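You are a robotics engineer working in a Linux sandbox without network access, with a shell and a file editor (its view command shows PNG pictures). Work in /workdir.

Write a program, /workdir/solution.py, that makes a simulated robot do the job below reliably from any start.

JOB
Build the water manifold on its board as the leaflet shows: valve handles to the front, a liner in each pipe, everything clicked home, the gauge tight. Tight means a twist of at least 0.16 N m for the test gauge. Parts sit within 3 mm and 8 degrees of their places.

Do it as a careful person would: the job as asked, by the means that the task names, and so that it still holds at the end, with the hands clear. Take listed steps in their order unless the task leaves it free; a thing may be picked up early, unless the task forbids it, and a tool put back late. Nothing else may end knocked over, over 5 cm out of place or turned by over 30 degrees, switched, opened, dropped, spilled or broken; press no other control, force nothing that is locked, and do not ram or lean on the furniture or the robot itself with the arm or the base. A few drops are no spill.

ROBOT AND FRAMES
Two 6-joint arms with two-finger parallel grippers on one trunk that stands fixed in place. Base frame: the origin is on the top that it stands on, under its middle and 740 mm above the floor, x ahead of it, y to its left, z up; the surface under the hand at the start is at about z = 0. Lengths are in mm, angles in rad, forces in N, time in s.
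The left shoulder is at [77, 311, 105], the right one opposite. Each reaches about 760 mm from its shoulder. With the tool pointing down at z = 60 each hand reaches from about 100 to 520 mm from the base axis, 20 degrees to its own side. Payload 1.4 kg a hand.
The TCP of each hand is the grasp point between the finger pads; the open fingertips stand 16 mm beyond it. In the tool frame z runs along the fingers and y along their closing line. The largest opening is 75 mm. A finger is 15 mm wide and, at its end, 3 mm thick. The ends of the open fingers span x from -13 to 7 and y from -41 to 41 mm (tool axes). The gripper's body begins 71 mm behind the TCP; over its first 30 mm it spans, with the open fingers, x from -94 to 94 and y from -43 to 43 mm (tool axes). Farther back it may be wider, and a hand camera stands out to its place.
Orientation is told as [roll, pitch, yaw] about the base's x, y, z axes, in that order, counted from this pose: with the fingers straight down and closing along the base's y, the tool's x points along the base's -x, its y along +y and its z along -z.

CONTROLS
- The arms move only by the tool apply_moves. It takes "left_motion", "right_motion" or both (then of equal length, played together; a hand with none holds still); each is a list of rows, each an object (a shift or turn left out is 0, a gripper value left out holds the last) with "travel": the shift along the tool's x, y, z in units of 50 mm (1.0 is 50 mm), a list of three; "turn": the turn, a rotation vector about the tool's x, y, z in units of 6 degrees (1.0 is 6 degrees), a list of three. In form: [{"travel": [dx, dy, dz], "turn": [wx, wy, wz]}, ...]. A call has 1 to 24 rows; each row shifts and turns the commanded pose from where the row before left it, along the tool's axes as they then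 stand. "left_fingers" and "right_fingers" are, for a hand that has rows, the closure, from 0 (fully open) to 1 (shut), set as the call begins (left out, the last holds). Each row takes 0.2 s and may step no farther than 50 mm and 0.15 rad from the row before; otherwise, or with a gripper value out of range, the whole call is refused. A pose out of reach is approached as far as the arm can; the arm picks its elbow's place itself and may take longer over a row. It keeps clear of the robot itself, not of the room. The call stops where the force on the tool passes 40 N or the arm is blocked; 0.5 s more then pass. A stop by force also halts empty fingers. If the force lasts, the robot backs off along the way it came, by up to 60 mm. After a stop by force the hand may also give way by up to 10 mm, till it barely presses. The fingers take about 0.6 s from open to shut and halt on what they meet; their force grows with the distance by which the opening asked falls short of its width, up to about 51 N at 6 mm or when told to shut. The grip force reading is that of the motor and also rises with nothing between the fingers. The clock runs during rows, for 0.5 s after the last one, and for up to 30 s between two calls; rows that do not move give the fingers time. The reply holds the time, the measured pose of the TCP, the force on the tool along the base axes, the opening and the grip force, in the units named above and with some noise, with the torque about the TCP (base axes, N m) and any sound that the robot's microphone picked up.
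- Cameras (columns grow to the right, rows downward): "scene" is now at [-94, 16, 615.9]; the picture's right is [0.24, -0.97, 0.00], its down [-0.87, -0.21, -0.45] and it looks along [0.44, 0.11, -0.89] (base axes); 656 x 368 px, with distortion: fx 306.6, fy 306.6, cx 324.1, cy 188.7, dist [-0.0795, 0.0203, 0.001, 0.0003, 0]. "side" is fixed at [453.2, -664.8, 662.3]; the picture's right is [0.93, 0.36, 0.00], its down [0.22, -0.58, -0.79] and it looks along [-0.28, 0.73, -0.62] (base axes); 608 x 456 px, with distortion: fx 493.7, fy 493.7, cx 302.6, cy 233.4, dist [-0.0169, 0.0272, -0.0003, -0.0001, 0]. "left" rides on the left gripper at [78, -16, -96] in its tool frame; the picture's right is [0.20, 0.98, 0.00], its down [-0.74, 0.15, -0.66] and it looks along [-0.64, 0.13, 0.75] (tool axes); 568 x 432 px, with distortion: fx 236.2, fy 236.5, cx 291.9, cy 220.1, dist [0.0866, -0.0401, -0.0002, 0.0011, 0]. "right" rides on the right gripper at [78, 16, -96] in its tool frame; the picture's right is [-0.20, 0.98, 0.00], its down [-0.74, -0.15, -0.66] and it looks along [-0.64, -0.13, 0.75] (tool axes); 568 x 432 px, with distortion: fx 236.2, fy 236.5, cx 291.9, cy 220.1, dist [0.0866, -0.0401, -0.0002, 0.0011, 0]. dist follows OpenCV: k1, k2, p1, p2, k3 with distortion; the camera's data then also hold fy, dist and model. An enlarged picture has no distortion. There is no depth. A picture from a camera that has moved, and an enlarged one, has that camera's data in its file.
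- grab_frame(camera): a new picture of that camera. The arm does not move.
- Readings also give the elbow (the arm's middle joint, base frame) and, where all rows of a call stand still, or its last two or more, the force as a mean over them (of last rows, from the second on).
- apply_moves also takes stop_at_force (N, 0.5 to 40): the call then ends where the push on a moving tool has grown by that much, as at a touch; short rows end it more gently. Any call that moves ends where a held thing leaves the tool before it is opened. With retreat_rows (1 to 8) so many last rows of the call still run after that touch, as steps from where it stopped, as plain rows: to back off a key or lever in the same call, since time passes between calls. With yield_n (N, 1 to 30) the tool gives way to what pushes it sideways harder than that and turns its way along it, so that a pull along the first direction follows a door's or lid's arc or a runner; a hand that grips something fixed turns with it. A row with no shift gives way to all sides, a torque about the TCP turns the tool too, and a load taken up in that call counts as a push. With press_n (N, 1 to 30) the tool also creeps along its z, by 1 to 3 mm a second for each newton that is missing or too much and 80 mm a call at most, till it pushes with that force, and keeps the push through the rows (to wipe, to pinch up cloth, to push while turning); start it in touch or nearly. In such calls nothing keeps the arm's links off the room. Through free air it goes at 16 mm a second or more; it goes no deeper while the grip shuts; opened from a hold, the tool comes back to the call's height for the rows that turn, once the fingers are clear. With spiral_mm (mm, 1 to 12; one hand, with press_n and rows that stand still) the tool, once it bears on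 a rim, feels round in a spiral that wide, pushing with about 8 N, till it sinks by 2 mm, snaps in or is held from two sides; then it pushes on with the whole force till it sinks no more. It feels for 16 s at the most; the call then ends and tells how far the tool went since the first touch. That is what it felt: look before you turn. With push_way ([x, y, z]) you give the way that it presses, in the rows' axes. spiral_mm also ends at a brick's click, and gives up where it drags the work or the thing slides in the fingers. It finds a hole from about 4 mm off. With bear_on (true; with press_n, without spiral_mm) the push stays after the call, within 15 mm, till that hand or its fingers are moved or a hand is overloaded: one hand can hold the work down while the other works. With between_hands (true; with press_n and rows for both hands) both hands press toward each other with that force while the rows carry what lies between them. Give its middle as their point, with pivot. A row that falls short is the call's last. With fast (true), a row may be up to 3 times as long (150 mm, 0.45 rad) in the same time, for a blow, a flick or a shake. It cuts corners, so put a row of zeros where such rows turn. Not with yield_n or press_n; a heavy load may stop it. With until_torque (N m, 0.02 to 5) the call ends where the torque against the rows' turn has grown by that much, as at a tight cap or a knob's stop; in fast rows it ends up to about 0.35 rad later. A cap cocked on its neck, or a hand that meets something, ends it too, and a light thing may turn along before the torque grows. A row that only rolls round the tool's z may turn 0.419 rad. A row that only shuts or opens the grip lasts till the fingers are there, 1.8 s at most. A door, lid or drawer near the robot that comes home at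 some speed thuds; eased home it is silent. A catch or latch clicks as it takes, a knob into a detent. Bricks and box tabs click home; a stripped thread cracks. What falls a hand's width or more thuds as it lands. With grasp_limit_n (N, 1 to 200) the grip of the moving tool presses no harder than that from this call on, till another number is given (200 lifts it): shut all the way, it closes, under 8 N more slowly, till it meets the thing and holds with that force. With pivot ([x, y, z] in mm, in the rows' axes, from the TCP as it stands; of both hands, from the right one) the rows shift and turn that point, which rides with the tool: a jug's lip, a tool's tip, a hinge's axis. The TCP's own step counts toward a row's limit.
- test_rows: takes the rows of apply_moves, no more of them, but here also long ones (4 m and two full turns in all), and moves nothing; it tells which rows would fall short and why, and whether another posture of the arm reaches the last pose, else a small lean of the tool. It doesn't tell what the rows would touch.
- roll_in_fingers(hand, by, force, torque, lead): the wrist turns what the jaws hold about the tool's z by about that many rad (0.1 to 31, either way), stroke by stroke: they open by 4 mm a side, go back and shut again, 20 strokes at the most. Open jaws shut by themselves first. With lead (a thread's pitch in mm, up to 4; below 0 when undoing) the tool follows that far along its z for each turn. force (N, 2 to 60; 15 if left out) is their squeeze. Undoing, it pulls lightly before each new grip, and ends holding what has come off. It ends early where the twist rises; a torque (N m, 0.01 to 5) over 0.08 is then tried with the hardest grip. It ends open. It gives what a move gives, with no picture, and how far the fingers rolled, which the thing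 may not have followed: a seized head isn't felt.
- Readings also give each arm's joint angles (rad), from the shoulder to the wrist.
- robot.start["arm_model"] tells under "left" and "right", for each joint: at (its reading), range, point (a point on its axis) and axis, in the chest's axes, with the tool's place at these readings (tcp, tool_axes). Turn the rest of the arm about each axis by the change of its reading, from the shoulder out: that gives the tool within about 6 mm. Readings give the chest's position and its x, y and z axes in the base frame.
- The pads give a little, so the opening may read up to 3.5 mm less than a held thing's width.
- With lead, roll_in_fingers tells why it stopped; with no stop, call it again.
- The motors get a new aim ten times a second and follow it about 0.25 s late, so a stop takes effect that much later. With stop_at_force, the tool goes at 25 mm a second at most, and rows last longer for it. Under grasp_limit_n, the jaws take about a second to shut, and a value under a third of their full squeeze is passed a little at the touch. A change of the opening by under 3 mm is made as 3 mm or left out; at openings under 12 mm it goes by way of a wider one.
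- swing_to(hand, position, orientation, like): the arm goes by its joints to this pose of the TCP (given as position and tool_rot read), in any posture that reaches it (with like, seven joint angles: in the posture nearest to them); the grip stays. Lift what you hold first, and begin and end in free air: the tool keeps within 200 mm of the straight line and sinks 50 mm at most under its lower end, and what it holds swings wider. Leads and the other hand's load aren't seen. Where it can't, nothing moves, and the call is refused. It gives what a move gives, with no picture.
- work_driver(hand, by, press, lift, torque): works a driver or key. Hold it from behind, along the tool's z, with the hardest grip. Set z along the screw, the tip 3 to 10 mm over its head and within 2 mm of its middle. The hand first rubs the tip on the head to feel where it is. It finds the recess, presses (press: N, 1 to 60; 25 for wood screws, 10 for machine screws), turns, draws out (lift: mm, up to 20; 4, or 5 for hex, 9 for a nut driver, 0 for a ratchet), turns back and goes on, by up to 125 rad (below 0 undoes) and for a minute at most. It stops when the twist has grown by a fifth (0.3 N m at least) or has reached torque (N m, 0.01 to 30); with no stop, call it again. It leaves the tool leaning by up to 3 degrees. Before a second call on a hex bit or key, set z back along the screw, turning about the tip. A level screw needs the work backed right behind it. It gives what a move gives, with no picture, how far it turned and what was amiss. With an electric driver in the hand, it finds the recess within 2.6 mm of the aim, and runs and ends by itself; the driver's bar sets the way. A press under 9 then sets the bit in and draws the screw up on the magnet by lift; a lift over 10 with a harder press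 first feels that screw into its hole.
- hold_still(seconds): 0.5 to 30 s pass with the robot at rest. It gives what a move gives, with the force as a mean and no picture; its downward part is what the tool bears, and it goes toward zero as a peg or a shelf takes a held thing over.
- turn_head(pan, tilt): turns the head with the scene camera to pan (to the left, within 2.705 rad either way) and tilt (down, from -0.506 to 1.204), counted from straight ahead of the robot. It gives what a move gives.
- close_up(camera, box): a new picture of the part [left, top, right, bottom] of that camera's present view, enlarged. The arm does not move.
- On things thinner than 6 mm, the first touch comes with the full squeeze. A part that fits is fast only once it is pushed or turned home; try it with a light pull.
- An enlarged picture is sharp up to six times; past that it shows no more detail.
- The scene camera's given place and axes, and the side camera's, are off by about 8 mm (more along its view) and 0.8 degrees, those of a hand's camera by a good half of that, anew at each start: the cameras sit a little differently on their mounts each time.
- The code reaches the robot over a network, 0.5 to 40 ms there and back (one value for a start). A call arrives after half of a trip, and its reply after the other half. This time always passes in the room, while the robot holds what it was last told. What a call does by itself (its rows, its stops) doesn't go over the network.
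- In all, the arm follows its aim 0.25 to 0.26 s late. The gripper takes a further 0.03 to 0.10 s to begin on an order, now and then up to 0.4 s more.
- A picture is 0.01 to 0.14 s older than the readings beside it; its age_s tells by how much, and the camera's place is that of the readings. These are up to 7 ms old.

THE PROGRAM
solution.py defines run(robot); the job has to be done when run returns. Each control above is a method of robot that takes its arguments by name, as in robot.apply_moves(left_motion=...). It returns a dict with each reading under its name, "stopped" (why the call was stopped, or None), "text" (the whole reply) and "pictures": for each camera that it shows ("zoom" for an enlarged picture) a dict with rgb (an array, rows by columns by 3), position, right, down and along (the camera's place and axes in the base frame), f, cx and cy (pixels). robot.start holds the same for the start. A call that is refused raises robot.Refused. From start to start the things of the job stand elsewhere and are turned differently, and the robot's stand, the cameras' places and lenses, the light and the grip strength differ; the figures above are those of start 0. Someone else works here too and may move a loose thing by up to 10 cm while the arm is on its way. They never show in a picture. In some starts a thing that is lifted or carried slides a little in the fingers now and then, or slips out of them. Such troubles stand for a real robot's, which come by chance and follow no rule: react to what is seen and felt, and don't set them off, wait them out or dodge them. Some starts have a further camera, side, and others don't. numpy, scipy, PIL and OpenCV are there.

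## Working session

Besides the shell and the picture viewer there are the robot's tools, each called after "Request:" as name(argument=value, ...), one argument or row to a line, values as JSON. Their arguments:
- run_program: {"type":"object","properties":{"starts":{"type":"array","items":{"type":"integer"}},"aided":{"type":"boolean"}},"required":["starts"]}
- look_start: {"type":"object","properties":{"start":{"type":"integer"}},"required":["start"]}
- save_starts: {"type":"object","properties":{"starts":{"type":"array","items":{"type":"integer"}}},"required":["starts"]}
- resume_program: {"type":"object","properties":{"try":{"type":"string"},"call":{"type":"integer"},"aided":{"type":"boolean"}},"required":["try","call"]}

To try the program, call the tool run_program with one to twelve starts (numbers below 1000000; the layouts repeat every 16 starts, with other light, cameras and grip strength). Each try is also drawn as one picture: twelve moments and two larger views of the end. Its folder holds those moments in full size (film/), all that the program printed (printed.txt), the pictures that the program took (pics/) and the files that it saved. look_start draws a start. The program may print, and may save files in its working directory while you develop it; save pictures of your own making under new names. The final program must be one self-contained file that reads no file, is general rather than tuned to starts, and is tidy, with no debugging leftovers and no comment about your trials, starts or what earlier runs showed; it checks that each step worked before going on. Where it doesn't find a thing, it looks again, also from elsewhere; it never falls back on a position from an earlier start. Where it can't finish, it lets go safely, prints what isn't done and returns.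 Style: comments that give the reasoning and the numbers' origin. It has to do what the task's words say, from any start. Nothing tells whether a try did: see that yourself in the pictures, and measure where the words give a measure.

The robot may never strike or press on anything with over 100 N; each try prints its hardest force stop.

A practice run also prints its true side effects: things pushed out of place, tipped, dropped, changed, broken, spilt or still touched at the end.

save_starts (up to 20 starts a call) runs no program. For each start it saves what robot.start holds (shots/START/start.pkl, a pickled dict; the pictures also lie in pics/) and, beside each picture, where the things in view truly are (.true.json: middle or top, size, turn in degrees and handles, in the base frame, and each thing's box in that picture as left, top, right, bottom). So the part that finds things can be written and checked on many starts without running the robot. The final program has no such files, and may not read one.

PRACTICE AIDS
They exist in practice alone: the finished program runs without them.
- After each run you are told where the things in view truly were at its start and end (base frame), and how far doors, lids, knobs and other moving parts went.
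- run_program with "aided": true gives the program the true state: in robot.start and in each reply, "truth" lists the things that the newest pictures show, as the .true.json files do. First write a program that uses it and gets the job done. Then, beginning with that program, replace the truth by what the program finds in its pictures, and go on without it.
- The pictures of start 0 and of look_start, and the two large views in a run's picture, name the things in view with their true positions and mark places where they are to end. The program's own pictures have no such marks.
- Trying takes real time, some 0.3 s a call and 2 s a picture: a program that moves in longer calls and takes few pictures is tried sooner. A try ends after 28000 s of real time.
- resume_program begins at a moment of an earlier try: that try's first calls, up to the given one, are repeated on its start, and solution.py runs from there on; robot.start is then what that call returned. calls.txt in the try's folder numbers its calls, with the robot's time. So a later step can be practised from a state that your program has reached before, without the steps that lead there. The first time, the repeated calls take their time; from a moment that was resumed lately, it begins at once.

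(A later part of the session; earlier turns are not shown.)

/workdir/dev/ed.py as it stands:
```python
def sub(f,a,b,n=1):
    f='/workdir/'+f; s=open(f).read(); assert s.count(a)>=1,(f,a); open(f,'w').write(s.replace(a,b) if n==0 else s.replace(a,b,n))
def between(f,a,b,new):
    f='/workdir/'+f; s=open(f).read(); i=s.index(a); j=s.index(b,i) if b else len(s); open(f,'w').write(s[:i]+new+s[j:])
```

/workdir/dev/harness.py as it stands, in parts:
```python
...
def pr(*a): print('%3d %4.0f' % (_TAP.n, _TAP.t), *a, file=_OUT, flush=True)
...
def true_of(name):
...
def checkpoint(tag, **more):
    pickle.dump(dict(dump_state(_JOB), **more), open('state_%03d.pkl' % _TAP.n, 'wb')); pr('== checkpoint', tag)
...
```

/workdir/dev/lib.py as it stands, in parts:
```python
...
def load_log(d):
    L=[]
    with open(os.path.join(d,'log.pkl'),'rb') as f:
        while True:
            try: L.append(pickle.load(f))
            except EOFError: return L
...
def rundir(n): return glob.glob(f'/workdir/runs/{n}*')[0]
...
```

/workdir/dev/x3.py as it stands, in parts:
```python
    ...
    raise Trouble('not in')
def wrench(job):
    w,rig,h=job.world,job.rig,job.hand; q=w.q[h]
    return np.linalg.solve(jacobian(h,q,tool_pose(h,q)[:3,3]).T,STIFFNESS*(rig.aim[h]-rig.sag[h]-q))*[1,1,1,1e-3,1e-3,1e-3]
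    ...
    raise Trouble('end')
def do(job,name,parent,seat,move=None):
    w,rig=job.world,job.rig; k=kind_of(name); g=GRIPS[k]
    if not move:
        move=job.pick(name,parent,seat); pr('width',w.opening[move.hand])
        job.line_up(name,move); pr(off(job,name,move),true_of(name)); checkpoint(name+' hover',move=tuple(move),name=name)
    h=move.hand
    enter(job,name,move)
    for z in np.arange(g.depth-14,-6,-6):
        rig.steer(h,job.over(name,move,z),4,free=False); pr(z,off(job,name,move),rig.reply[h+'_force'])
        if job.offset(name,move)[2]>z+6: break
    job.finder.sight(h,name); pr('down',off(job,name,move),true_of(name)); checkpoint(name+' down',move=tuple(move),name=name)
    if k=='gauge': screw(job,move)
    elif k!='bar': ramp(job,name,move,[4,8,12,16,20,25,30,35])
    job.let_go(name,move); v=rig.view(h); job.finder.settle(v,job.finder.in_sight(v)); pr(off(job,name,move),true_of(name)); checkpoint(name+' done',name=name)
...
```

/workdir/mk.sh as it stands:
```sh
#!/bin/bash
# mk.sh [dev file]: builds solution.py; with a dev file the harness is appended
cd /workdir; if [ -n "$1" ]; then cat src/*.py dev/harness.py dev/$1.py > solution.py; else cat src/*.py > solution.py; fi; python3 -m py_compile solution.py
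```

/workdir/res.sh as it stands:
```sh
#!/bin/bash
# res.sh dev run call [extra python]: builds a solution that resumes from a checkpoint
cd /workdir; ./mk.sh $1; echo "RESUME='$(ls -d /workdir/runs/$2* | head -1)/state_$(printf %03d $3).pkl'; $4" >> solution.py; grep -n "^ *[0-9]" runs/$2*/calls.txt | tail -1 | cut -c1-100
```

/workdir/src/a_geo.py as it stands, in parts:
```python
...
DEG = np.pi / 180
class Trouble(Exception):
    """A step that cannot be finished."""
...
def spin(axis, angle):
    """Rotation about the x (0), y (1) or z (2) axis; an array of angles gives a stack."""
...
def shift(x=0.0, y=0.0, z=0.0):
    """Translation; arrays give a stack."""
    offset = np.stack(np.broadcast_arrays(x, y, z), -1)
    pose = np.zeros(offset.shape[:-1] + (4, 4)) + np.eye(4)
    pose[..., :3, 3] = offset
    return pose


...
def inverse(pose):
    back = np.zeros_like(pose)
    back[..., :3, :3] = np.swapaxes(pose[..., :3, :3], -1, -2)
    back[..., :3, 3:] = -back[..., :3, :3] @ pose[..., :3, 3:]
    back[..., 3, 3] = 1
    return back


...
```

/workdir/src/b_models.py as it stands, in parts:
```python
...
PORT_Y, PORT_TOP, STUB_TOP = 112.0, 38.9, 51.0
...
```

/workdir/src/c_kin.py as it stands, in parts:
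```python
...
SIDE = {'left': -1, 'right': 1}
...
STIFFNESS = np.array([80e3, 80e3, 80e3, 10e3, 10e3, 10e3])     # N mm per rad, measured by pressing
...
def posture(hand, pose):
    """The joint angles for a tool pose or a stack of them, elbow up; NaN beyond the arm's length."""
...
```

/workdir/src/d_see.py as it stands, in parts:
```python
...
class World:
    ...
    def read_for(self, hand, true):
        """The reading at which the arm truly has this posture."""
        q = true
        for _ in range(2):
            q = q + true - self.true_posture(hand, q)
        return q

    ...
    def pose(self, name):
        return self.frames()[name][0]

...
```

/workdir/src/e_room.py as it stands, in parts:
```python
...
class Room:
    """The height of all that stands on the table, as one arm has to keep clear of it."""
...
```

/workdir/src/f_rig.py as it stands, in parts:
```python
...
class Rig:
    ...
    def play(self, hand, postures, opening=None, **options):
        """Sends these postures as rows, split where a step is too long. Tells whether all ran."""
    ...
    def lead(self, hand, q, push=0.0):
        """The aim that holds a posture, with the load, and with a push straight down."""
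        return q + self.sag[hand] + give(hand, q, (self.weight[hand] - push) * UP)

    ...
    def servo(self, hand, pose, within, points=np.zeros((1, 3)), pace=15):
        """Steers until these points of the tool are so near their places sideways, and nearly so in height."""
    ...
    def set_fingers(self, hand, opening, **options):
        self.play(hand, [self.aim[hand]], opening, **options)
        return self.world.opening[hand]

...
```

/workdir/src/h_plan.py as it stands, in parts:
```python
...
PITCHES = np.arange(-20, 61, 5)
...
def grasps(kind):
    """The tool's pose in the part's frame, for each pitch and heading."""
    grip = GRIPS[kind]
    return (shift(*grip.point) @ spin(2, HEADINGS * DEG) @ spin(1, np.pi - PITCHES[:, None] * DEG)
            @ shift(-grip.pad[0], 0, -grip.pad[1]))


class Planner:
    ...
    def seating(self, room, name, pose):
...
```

```bash
cd /workdir && export OMP_NUM_THREADS=1 && cat > dev/tr.py <<'E'
# tr.py run name-part [first call]: truth and readings along a run
exec(open('/workdir/dev/lib.py').read())
L=load_log(rundir(sys.argv[1])); n0=int(sys.argv[3]) if len(sys.argv)>3 else 0; last={}
for i,(c,k,r) in enumerate(L):
    for t in r.get('truth') or []:
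        s=(t['name'],tuple(t['centre']),t['yaw'],t['tilt'],tuple(t['foot_top_z']))
        if any(a in t['name'] for a in sys.argv[2].split(',')) and s not in last: last[s]=1; print(i+n0,*s)
E
python3 dev/tr.py 014 clamp,bar,gauge 142; python3 - <<'E'
exec(open('/workdir/dev/lib.py').read())
L=load_log(rundir('014'))
for i,(c,k,r) in enumerate(L):
    if 'left_force' in r and i>4: print(i+142,r['left_force'],r['left_wrist_torque'],r['left_position'],r['left_tool_rot'],r['left_gripper_force'])
E
```

```text
142 brass manifold bar (255.0, 145.0, 56.0) -90.0 0 (30.0, 81.0)
142 saddle clamp (255.0, 308.0, 67.0) -90.0 0 (58.0, 76.0)
142 saddle clamp (255.0, -18.0, 65.0) -90.0 0 (56.0, 74.0)
142 test gauge (255.0, 257.0, 86.0) 179.0 0 (64.0, 109.0)
148 test gauge (255.0, 257.0, 86.0) 90.0 0 (63.0, 109.0)
149 test gauge (255.0, 257.0, 86.0) 16.0 0 (63.0, 108.0)
156 test gauge (255.0, 257.0, 86.0) 15.0 0 (63.0, 108.0)
158 test gauge (255.0, 257.0, 86.0) 14.0 0 (63.0, 108.0)
159 test gauge (256.0, 257.0, 86.0) 13.0 0 (63.0, 108.0)
160 test gauge (256.0, 257.0, 86.0) 12.0 0 (63.0, 109.0)
161 brass manifold bar (255.0, 145.0, 56.0) -90.0 1 (30.0, 81.0)
161 test gauge (256.0, 257.0, 86.0) 11.0 1 (63.0, 109.0)
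162 test gauge (256.0, 257.0, 86.0) 10.0 1 (63.0, 109.0)
163 test gauge (256.0, 257.0, 86.0) 8.0 1 (63.0, 109.0)
164 brass manifold bar (255.0, 145.0, 56.0) -90.0 1 (30.0, 82.0)
164 saddle clamp (255.0, -18.0, 65.0) -90.0 0 (56.0, 75.0)
164 test gauge (256.0, 257.0, 86.0) 7.0 1 (63.0, 109.0)
165 saddle clamp (255.0, -18.0, 66.0) -90.0 1 (56.0, 75.0)
165 test gauge (256.0, 257.0, 86.0) 4.0 1 (63.0, 109.0)
166 brass manifold bar (255.0, 145.0, 56.0) -90.0 2 (30.0, 82.0)
166 test gauge (256.0, 257.0, 86.0) 2.0 2 (63.0, 109.0)
167 test gauge (256.0, 257.0, 86.0) 0.0 2 (63.0, 109.0)
168 test gauge (256.0, 257.0, 86.0) -1.0 2 (63.0, 109.0)
169 test gauge (256.0, 257.0, 86.0) -4.0 2 (63.0, 109.0)
170 test gauge (256.0, 257.0, 86.0) -5.0 2 (63.0, 109.0)
171 test gauge (256.0, 257.0, 86.0) -8.0 2 (63.0, 109.0)
172 test gauge (256.0, 257.0, 86.0) -10.0 2 (63.0, 109.0)
173 test gauge (256.0, 257.0, 86.0) -14.0 2 (62.0, 110.0)
174 test gauge (256.0, 257.0, 86.0) -17.0 2 (62.0, 110.0)
175 test gauge (256.0, 257.0, 86.0) -21.0 2 (62.0, 110.0)
176 test gauge (256.0, 257.0, 86.0) -25.0 2 (62.0, 110.0)
177 test gauge (256.0, 257.0, 86.0) -30.0 2 (62.0, 110.0)
178 test gauge (256.0, 257.0, 86.0) -35.0 2 (62.0, 110.0)
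147 [-0.2, -1.2, 0.1] [0.05, 0.03, -0.01] [254.7, 254.8, 108.3] [-0.073, 0.028, 1.803] 11.3
148 [-1.0, 0.3, 0.9] [0.05, 0.04, 0.09] [256.0, 253.6, 103.0] [-0.037, -0.066, 0.241] 10.7
149 [1.0, -0.9, 1.8] [0.02, -0.11, 0.07] [256.5, 247.2, 103.1] [0.037, -0.063, -1.064] 10.9
151 [0.0, 0.4, -0.1] [0.01, -0.06, -0.02] [256.5, 247.6, 103.3] [0.036, -0.061, -1.063] 10.9
152 [-0.3, 0.7, -0.7] [-0.09, -0.05, -0.01] [256.5, 247.4, 103.2] [0.036, -0.061, -1.063] 49.6
153 [-1.0, 1.7, 0.7] [-0.04, -0.06, 0.07] [256.4, 247.4, 103.2] [0.037, -0.061, -1.065] 49.6
154 [-0.8, 1.8, -0.1] [-0.11, -0.1, -0.02] [256.4, 247.4, 103.2] [0.037, -0.061, -1.065] 49.4
155 [-1.2, 1.2, 0.2] [-0.08, -0.06, 0.04] [256.4, 247.3, 103.3] [0.035, -0.059, -1.072] 49.4
156 [-1.4, 0.9, 0.7] [-0.08, -0.08, 0.05] [256.6, 247.2, 103.2] [0.036, -0.059, -1.076] 49.6
157 [-0.7, 1.2, -0.2] [-0.07, -0.06, 0.06] [256.7, 247.2, 103.2] [0.035, -0.059, -1.091] 49.2
158 [-0.4, 0.7, -0.3] [-0.04, -0.08, 0.05] [256.8, 247.1, 103.3] [0.035, -0.057, -1.103] 49.4
159 [-1.5, 2.0, 0.0] [0.06, -0.08, 0.03] [257.0, 247.3, 103.2] [0.033, -0.058, -1.119] 49.1
160 [-1.9, 0.6, -0.4] [0.15, -0.1, 0.06] [256.9, 247.3, 103.2] [0.033, -0.056, -1.139] 49.8
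161 [-0.7, 0.2, 0.2] [0.17, -0.11, 0.08] [257.1, 247.3, 103.3] [0.031, -0.054, -1.159] 48.9
162 [-1.0, 0.2, -0.9] [0.2, -0.09, 0.05] [257.2, 247.3, 103.3] [0.03, -0.054, -1.178] 49.2
163 [-2.1, 0.4, 0.6] [0.02, -0.25, 0.07] [257.3, 246.8, 103.2] [0.028, -0.051, -1.204] 49.3
164 [-2.0, 1.2, -0.2] [0.02, -0.18, 0.11] [257.7, 246.9, 103.5] [0.026, -0.049, -1.232] 49.0
165 [-1.5, 1.3, 0.1] [0.02, -0.09, 0.09] [257.8, 246.8, 103.6] [0.021, -0.044, -1.271] 49.2
166 [-1.1, 1.4, -0.3] [-0.18, -0.14, 0.02] [257.9, 246.6, 103.6] [0.017, -0.04, -1.313] 49.7
167 [-2.9, 1.0, 0.7] [0.11, -0.92, 0.05] [258.0, 246.6, 103.6] [0.014, -0.038, -1.345] 48.7
168 [-4.2, 0.7, -0.2] [0.23, -1.07, 0.09] [257.9, 246.7, 103.5] [0.01, -0.033, -1.376] 49.5
169 [-2.9, -0.1, 0.0] [0.19, -1.15, 0.18] [257.9, 246.5, 103.5] [0.011, -0.026, -1.415] 49.6
170 [-4.2, -0.4, 0.1] [0.2, -1.2, 0.1] [257.7, 246.1, 103.4] [0.009, -0.021, -1.449] 50.1
171 [-3.6, 0.5, 0.2] [0.15, -1.18, 0.14] [257.6, 245.7, 103.4] [0.005, -0.014, -1.492] 49.8
172 [-5.2, 0.8, -0.4] [0.11, -1.37, 0.11] [257.5, 245.7, 103.4] [0.001, -0.007, -1.538] 50.5
173 [-4.5, 0.7, -0.1] [0.1, -1.36, 0.15] [257.4, 245.3, 103.4] [-0.002, 0.001, -1.6] 50.0
174 [-4.0, 1.8, 0.8] [-0.02, -1.42, 0.15] [257.2, 244.9, 103.3] [-0.009, 0.01, -1.66] 50.8
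175 [-5.8, 1.9, -0.3] [-0.13, -1.56, 0.17] [257.1, 244.7, 103.5] [-0.016, 0.016, -1.736] 50.8
176 [-5.3, 4.4, 0.6] [-0.32, -1.53, 0.08] [256.9, 244.1, 103.9] [-0.021, 0.021, -1.806] 51.3
177 [-6.3, 2.8, -0.4] [-0.43, -1.94, 0.13] [256.9, 243.8, 104.2] [-0.028, 0.028, -1.906] 50.8
178 [-6.0, 3.7, 0.5] [-0.66, -2.0, 0.16] [256.7, 243.3, 104.2] [-0.033, 0.037, -1.99] 50.9
```

```bash
cd /workdir && export OMP_NUM_THREADS=1 && python3 dev/tr.py 013 clamp 46 | awk '$1>66' | grep -v "(385\|(401" | cut -c1-90 | awk '$1<90 || $1>100' | head -40; python3 - <<'E'
exec(open('/workdir/dev/lib.py').read())
for r,i in(('013',142-46),('014',0)):
    R=load_log(rundir(r))[i][2]; print(R['t'],R['left_position'],R['left_tool_rot'],[ (t['centre'],t['foot_top_z']) for t in R['truth'] if 'clamp' in t['name']])
E
cat runs/014*/printed.txt | head; sed -n '70,86p' runs/014*/calls.txt; sed -n '70,86p' runs/013*/calls.txt | tr '\n' ';'
```

```text
67 saddle clamp (255.0, 308.0, 68.0) -90.0 0 (59.0, 77.0)
69 saddle clamp (255.0, 308.0, 67.0) -90.0 0 (57.0, 76.0)
73 saddle clamp (255.0, 308.0, 66.0) -90.0 0 (57.0, 76.0)
75 saddle clamp (255.0, 308.0, 65.0) -90.0 0 (56.0, 74.0)
101 saddle clamp (255.0, -18.0, 68.0) -90.0 0 (59.0, 78.0)
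103 saddle clamp (255.0, -18.0, 67.0) -90.0 0 (57.0, 76.0)
106 saddle clamp (255.0, -18.0, 66.0) -90.0 1 (57.0, 76.0)
107 saddle clamp (255.0, -18.0, 66.0) -90.0 0 (57.0, 76.0)
109 saddle clamp (255.0, -18.0, 65.0) -90.0 0 (56.0, 75.0)
110 saddle clamp (255.0, -18.0, 65.0) -90.0 0 (56.0, 74.0)
70 102.5 s grab_frame
71 104.0 s apply_moves
72 104.9 s apply_moves
73 105.9 s apply_moves
74 106.8 s apply_moves
75 107.8 s apply_moves
76 108.8 s apply_moves
77 109.7 s apply_moves
78 110.7 s apply_moves
79 111.8 s apply_moves
80 112.6 s apply_moves
81 113.6 s apply_moves
82 114.3 s apply_moves
83 115.1 s apply_moves
84 115.1 s grab_frame
85 118.2 s apply_moves
86 118.2 s grab_frame
70 102.5 s grab_frame;71 104.0 s apply_moves;72 104.9 s apply_moves;73 105.9 s apply_moves;74 106.8 s apply_moves;75 107.8 s apply_moves;76 108.8 s apply_moves;77 109.7 s apply_moves;78 110.7 s apply_moves;79 111.8 s apply_moves;80 112.6 s apply_moves;81 113.6 s apply_moves;82 114.3 s apply_moves;83 115.1 s apply_moves;84 115.1 s grab_frame;85 118.2 s apply_moves;86 118.2 s grab_frame;Traceback (most recent call last):
  File "<stdin>", line 3, in <module>
KeyError: 't'
```

```bash
cd /workdir && export OMP_NUM_THREADS=1 && python3 - <<'E'
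exec(open('/workdir/dev/ed.py').read())
between('dev/x3.py',"def wrench","def do(job","""def follow(job,path,push):
    w,rig,h=job.world,job.rig,job.hand
    step=np.diff(np.vstack([w.q[h],path]),axis=0)
    rig.play(h,rig.lead(h,path,push)+rig.FRICTION*np.clip(step/.004,-1,1))
    return 'lag6 %.3f'%(STIFFNESS[5]*1e-3*(path[-1]-w.q[h])[5]), ((path[-1]-w.q[h])*1e3).round(0), rig.reply[h+'_wrist_torque'],rig.reply[h+'_force']
def screw(job,move):
    w,rig,h=job.world,job.rig,job.hand; name='gauge'
    rest=w.pose('bar')@shift(0,PORT_Y,PORT_TOP-5)
    costs=job.planner.seating(Room(w,h,[name,*SIDE]),name,rest@shift(z=-7))[list(PITCHES).index(0)]
    tools=rest@grasps(name)[list(PITCHES).index(0)]; roll=posture(h,tools)[:,5]*-SIDE[h]
    ok=np.flatnonzero(np.isfinite(costs)); ok=ok[np.argsort(-roll[ok])]
    w.things[name].parent=None
    arc=lambda a,b,n: w.read_for(h,posture(h,rest@spin(2,np.linspace(a,b,n))@inverse(rest)@tools[ok[0]]))
    span=(len(ok)-1)*15*DEG; at=-(w.q[h][5]-arc(0,0,1)[0,5])*SIDE[h]
    for stroke in range(12):
        rig.set_fingers(h,62)
        rig.play(h,rig.lead(h,arc(at,0,int(abs(at)/.135)+2)[1:])); rig.servo(h,tools[ok[0]],1.5)
        pr('stroke',stroke,true_of('gauge2'))
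        rig.set_fingers(h,0,grasp_limit_n=8)
        tight=False
        for part in range(2):
            at=-span*(part+1)/2; r=follow(job,arc(-span*part/2,at,17)[1:],2); pr('  ',*r,w.pose(h)[:3,3]-tools[0][:3,3],true_of('gauge2'))
            if abs(float(r[0][5:]))>.17: tight=True; break
        if tight: break
    checkpoint('seated',move=tuple(move),name=name)
    rig.set_fingers(h,62); rig.play(h,rig.lead(h,arc(at,-.5,int(abs(at)/.135)+2)[1:])); at=-.5; rig.servo(h,rest@spin(2,at)@inverse(rest)@tools[ok[0]],1.2)
    for f in (5,8,12,16,25,35,60):
        rig.set_fingers(h,0,grasp_limit_n=f)
        for _ in range(4):
            r=follow(job,arc(at,at-.06,3)[1:],0); at-=.06; pr('grip',rig.reply[h+'_gripper_force'],*r,true_of('gauge2'))
        if 'crack' in rig.heard: break
    raise Trouble('end')
""")
E
./res.sh x3 013 142
```

```text
188:188 415.2 s grab_frame
```

Request:
resume_program(
  try="013_start0",
  call=142,
  aided=true,
)

```text
start 0: the program ran to its end; ended at 340 s after 83 calls; force stops 0; side effects: pm gauge is still touched; picture: runs/015_start0/film.png
truly, at the start (base frame, mm): brass manifold bar middle [364.0, 159.0, 26.0], turned -93.0 degrees; pipe liner middle [285.0, -127.0, 18.0], turned -90.0 degrees; pipe liner middle [285.0, -169.0, 18.0], turned -90.0 degrees; pipe liner middle [285.0, -211.0, 18.0], turned -90.0 degrees; pipe liner middle [285.0, -253.0, 18.0], turned -90.0 degrees; saddle clamp middle [401.0, 497.0, 9.0], turned -92.0 degrees; saddle clamp middle [385.0, 432.0, 9.0], turned -81.0 degrees; test gauge middle [390.0, 565.0, 31.0], turned -90.0 degrees; red ball valve middle [264.0, 380.0, 33.0], turned -116.0 degrees; blue ball valve middle [109.0, 454.0, 33.0], turned -70.0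 degrees; white ball valve middle [277.0, 471.0, 33.0], turned -81.0 degrees; orange ball valve middle [161.0, 371.0, 33.0], turned -114.0 degrees; red pipe length middle [360.0, -169.0, 48.0], turned -90.0 degrees; blue pipe length middle [360.0, -253.0, 48.0], turned -90.0 degrees; white pipe length middle [360.0, -127.0, 48.0], turned -90.0 degrees; orange pipe length middle [360.0, -211.0, 48.0], turned -90.0 degrees
truly, at the end (base frame, mm): brass manifold bar middle [255.0, 145.0, 56.0], turned -90.0 degrees; pipe liner middle [285.0, -127.0, 18.0], turned -90.0 degrees; pipe liner middle [285.0, -169.0, 18.0], turned -90.0 degrees; pipe liner middle [285.0, -211.0, 18.0], turned -90.0 degrees; pipe liner middle [285.0, -253.0, 18.0], turned -90.0 degrees; saddle clamp middle [255.0, 308.0, 67.0], turned -90.0 degrees; saddle clamp middle [255.0, -18.0, 65.0], turned -90.0 degrees; test gauge middle [255.0, 257.0, 81.0], turned 179.0 degrees; red ball valve middle [264.0, 380.0, 33.0], turned -116.0 degrees; blue ball valve middle [109.0, 454.0, 33.0], turned -70.0 degrees; white ball valve middle [277.0, 471.0, 33.0], turned -81.0 degrees; orange ball valve middle [161.0, 371.0, 33.0], turned -114.0 degrees; red pipe length middle [360.0, -169.0, 48.0], turned -90.0 degrees; blue pipe length middle [360.0, -253.0, 48.0], turned -90.0 degrees; white pipe length middle [360.0, -127.0, 48.0], turned -90.0 degrees; orange pipe length middle [360.0, -211.0, 48.0], turned -90.0 degrees
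```

```bash
cd /workdir && cut -c1-250 runs/015*/out.txt | grep -v " fit "
```

```text
146  189 stroke 0 true@146 [255.0, 257.0, 86.0] yaw 179.0 tilt 0 z [64.0, 109.0]
148  194    lag6 -0.084 [-6. -0. -8. 14. -1. -8.] [0.26, -0.03, 0.13] [3.7, -1.0, 1.1] [ 0.8  -1.49 -2.27] true@148 [255.0, 257.0, 86.0] yaw 60.0 tilt 0 z [63.0, 108.0]
149  198    lag6 -0.065 [-8. -2. -6.  4.  3. -7.] [-0.16, -0.09, 0.11] [1.6, -2.0, 1.5] [-1.12 -1.34 -1.89] true@149 [255.0, 257.0, 85.0] yaw -60.0 tilt 0 z [63.0, 108.0]
153  207 stroke 1 true@153 [255.0, 257.0, 85.0] yaw -60.0 tilt 0 z [63.0, 108.0]
155  213    lag6 -0.056 [-5. -3. -4.  6. -1. -6.] [-0.19, 0.0, 0.07] [-2.0, 1.0, 0.4] [ 0.05 -1.01 -1.65] true@155 [255.0, 257.0, 85.0] yaw -180.0 tilt 0 z [62.0, 107.0]
156  217    lag6 -0.095 [-5. -1. -5.  9.  4. -9.] [0.02, 0.09, 0.1] [2.9, -4.8, 3.5] [-0.07 -1.39 -1.6 ] true@156 [255.0, 257.0, 85.0] yaw 60.0 tilt 0 z [62.0, 107.0]
160  226 stroke 2 true@160 [255.0, 257.0, 84.0] yaw 60.0 tilt 0 z [62.0, 107.0]
162  232    lag6 -0.052 [-3. -5. -2.  3.  1. -5.] [-0.01, 0.05, 0.13] [-0.5, 2.1, 0.6] [-0.04 -1.03 -1.31] true@162 [255.0, 257.0, 84.0] yaw -60.0 tilt 0 z [61.0, 107.0]
163  236    lag6 0.000 [ 0. -1. -3.  3.  7.  0.] [0.08, 0.02, 0.03] [2.6, -2.0, 1.4] [-0.39 -0.96 -1.07] true@163 [255.0, 257.0, 84.0] yaw 180.0 tilt 0 z [61.0, 106.0]
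167  245 stroke 3 true@167 [255.0, 257.0, 84.0] yaw 180.0 tilt 0 z [61.0, 106.0]
169  251    lag6 -0.051 [-1. -2. -6. 11.  3. -5.] [0.2, -0.07, 0.12] [-1.7, -0.2, 0.5] [ 0.6  -1.16 -2.11] true@169 [255.0, 257.0, 83.0] yaw 60.0 tilt 0 z [61.0, 106.0]
170  255    lag6 0.018 [ 2. -5. -1.  1. 13.  2.] [-0.04, 0.08, 0.06] [1.5, -4.1, 1.9] [-0.72 -1.49 -1.51] true@170 [255.0, 257.0, 83.0] yaw -60.0 tilt 0 z [60.0, 105.0]
175  265 stroke 4 true@175 [255.0, 257.0, 83.0] yaw -60.0 tilt 0 z [60.0, 105.0]
177  270    lag6 -0.062 [ 3. -9. -3.  7.  7. -6.] [0.28, -0.02, 0.16] [1.9, -0.8, 0.4] [ 0.73 -1.14 -2.31] true@177 [255.0, 257.0, 82.0] yaw -179.0 tilt 0 z [60.0, 105.0]
178  274    lag6 -0.123 [ -3. -12.  -0.   5.   6. -12.] [-0.11, 0.0, 0.08] [1.8, -2.6, 2.0] [-0.07 -1.53 -2.21] true@178 [255.0, 257.0, 82.0] yaw 60.0 tilt 0 z [59.0, 104.0]
182  284 stroke 5 true@182 [255.0, 257.0, 82.0] yaw 60.0 tilt 0 z [59.0, 104.0]
184  290    lag6 -0.070 [-1. -8. -3.  7.  3. -7.] [-0.03, 0.04, 0.06] [1.7, -0.3, -0.5] [ 0.64 -1.18 -2.22] true@184 [255.0, 257.0, 81.0] yaw -59.0 tilt 0 z [59.0, 104.0]
185  294    lag6 -0.240 [  5.  -5.  -2.   8.  12. -24.] [-0.05, 0.05, 0.25] [1.7, -2.0, 0.9] [-0.38 -0.74 -1.91] true@185 [255.0, 257.0, 81.0] yaw -174.0 tilt 0 z [58.0, 103.0]
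185  294 == checkpoint seated
192  307 grip 6.7 lag6 -0.122 [  2.  -1.  -1.  -0.   4. -12.] [0.02, -0.02, 0.14] [1.0, -0.5, 0.1] true@192 [255.0, 257.0, 81.0] yaw -174.0 tilt 0 z [58.0, 103.0]
193  308 grip 6.4 lag6 -0.117 [  4.  -1.   0.  -0.   4. -12.] [0.01, 0.1, 0.17] [-1.1, -1.2, -0.2] true@193 [255.0, 257.0, 81.0] yaw -174.0 tilt 0 z [58.0, 103.0]
194  309 grip 5.3 lag6 -0.069 [ 3. -0. -0.  1.  2. -7.] [0.0, 0.08, 0.09] [-1.0, -0.4, -1.0] true@194 [255.0, 257.0, 81.0] yaw -174.0 tilt 0 z [58.0, 103.0]
195  310 grip 3.2 lag6 -0.015 [ 5.  0. -1.  3.  2. -2.] [0.04, 0.07, 0.1] [-1.1, -1.0, 0.0] true@195 [255.0, 257.0, 81.0] yaw -174.0 tilt 0 z [58.0, 103.0]
197  312 grip 9.5 lag6 -0.255 [  6.   3.  -4.   3.   2. -26.] [0.09, 0.1, 0.27] [-1.4, 0.0, -0.6] true@197 [255.0, 257.0, 81.0] yaw -174.0 tilt 0 z [58.0, 103.0]
198  313 grip 9.8 lag6 -0.317 [  8.   0.  -2.  -0.   4. -32.] [0.06, 0.08, 0.36] [-1.7, -0.1, -0.2] true@198 [255.0, 257.0, 81.0] yaw -177.0 tilt 0 z [58.0, 103.0]
199  314 grip 9.0 lag6 -0.256 [  7.  -0.  -1.  -1.   3. -26.] [0.06, 0.07, 0.34] [-1.3, 0.0, 1.2] true@199 [255.0, 257.0, 81.0] yaw 180.0 tilt 0 z [58.0, 103.0]
200  315 grip 10.4 lag6 -0.407 [  9.   3.  -3.   1.   2. -41.] [0.09, 0.15, 0.38] [0.4, -0.6, 1.0] true@200 [255.0, 257.0, 81.0] yaw 179.0 tilt 0 z [58.0, 103.0]
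202  317 grip 12.6 lag6 -0.361 [  5.   1.  -5.   4.   2. -36.] [0.1, 0.11, 0.45] [-1.9, -1.2, 0.3] true@202 [255.0, 257.0, 81.0] yaw 179.0 tilt 0 z [58.0, 103.0]
203  318 grip 12.5 lag6 -0.372 [  3.  -0.  -4.   4.  -2. -37.] [0.02, 0.1, 0.36] [-0.9, 1.3, -0.4] true@203 [255.0, 257.0, 81.0] yaw 179.0 tilt 0 z [58.0, 103.0]
204  319 grip 12.7 lag6 -0.254 [  3.  -4.  -2.   3.   1. -25.] [0.01, -0.02, 0.33] [-4.9, -1.7, 0.9] true@204 [255.0, 257.0, 81.0] yaw 179.0 tilt 0 z [58.0, 103.0]
205  320 grip 11.4 lag6 -0.167 [  8.  -3.  -3.   6.   5. -17.] [0.07, 0.13, 0.19] [-1.3, 0.1, -0.6] true@205 [255.0, 257.0, 81.0] yaw 179.0 tilt 0 z [58.0, 103.0]
207  321 grip 13.4 lag6 -0.283 [  2.  -2.  -1.   5.  -4. -28.] [0.0, 0.04, 0.28] [-0.4, 1.4, 0.1] true@207 [255.0, 257.0, 81.0] yaw 179.0 tilt 0 z [58.0, 103.0]
208  322 grip 13.0 lag6 -0.442 [  6.  -2.  -1.   5.  -5. -44.] [0.09, 0.07, 0.5] [-0.8, -0.3, 1.0] true@208 [255.0, 257.0, 81.0] yaw 179.0 tilt 0 z [58.0, 103.0]
209  323 grip 15.6 lag6 -0.499 [ 10.   2.  -5.   7.  -1. -50.] [0.13, 0.1, 0.63] [2.6, -1.6, 0.4] true@209 [255.0, 257.0, 81.0] yaw 179.0 tilt 0 z [58.0, 103.0]
210  324 grip 15.7 lag6 -0.463 [  5.  -3.  -2.   5.  -3. -46.] [-0.09, -0.06, 0.53] [0.5, 1.6, 0.4] true@210 [255.0, 257.0, 81.0] yaw 179.0 tilt 0 z [58.0, 103.0]
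212  326 grip 24.6 lag6 -0.670 [ 11.  -1.  -4.   4.  -0. -67.] [0.13, 0.07, 0.66] [0.2, 0.2, 0.3] true@212 [255.0, 257.0, 81.0] yaw 179.0 tilt 0 z [58.0, 103.0]
213  328 grip 24.5 lag6 -0.554 [ 13.  -1.  -4.   6.   3. -55.] [0.22, 0.11, 0.58] [-0.7, -0.8, -0.5] true@213 [255.0, 257.0, 81.0] yaw 179.0 tilt 0 z [58.0, 103.0]
214  328 grip 24.0 lag6 -0.393 [  7.  -1.  -5.   4.   4. -39.] [0.1, 0.02, 0.38] [-2.7, -0.3, 0.4] true@214 [255.0, 257.0, 81.0] yaw 179.0 tilt 0 z [58.0, 103.0]
215  329 grip 22.3 lag6 -0.433 [ 10.  -1.  -3.   8.   3. -43.] [0.19, 0.05, 0.43] [-3.6, 0.8, -0.8] true@215 [255.0, 257.0, 81.0] yaw 179.0 tilt 0 z [58.0, 103.0]
217  332 grip 31.2 lag6 -0.772 [ 14.  -1.  -4.   7.   1. -77.] [-0.19, -0.06, 0.83] [-1.3, 2.3, 0.1] true@217 [255.0, 257.0, 81.0] yaw 179.0 tilt 0 z [58.0, 103.0]
218  333 grip 31.0 lag6 -0.918 [ 18.  -2.  -4.   6.   2. -92.] [0.2, 0.1, 1.01] [-2.9, -1.2, 0.2] true@218 [255.0, 257.0, 81.0] yaw 179.0 tilt 0 z [58.0, 103.0]
219  334 grip 31.4 lag6 -1.107 [  17.   -5.   -2.    4.   -4. -111.] [-0.2, -0.1, 1.16] [-2.2, 1.4, 0.1] true@219 [255.0, 257.0, 81.0] yaw 179.0 tilt 0 z [58.0, 103.0]
220  335 grip 32.8 lag6 -0.819 [ 15.  -3.  -4.   6.   2. -82.] [0.21, 0.04, 0.9] [1.9, -2.0, 0.8] true@220 [255.0, 257.0, 81.0] yaw 179.0 tilt 0 z [58.0, 103.0]
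222  337 grip 51.0 lag6 -1.280 [  24.   -7.   -1.    5.    0. -128.] [-0.44, -0.1, 1.37] [-0.4, 2.2, -0.3] true@222 [255.0, 257.0, 81.0] yaw 179.0 tilt 0 z [58.0, 103.0]
223  338 grip 50.3 lag6 -1.206 [  19.   -7.   -2.   -2.    0. -121.] [-0.01, -0.17, 1.49] [2.8, -0.4, 0.0] true@223 [255.0, 257.0, 81.0] yaw 179.0 tilt 0 z [58.0, 103.0]
224  339 grip 47.9 lag6 -0.855 [ 14.  -6.  -1.   8.   1. -86.] [0.35, 0.02, 0.86] [0.9, -1.4, -0.4] true@224 [255.0, 257.0, 81.0] yaw 179.0 tilt 0 z [58.0, 103.0]
225  340 grip 47.9 lag6 -1.131 [  18.   -7.   -0.   10.    0. -113.] [-0.12, 0.1, 1.18] [-2.7, 2.7, 0.2] true@225 [255.0, 257.0, 81.0] yaw 179.0 tilt 0 z [58.0, 103.0]
225  340 Traceback (most recent call last):
  File "solution.py", line 1850, in run
    if S['name']=='gauge' and 'move' in S: screw(job,Move(*S['move']))
                                           ~~~~~^^^^^^^^^^^^^^^^^^^^^^
  File "solution.py", line 1828, in screw
    raise Trouble('end')
<run_path>.Trouble: end
```

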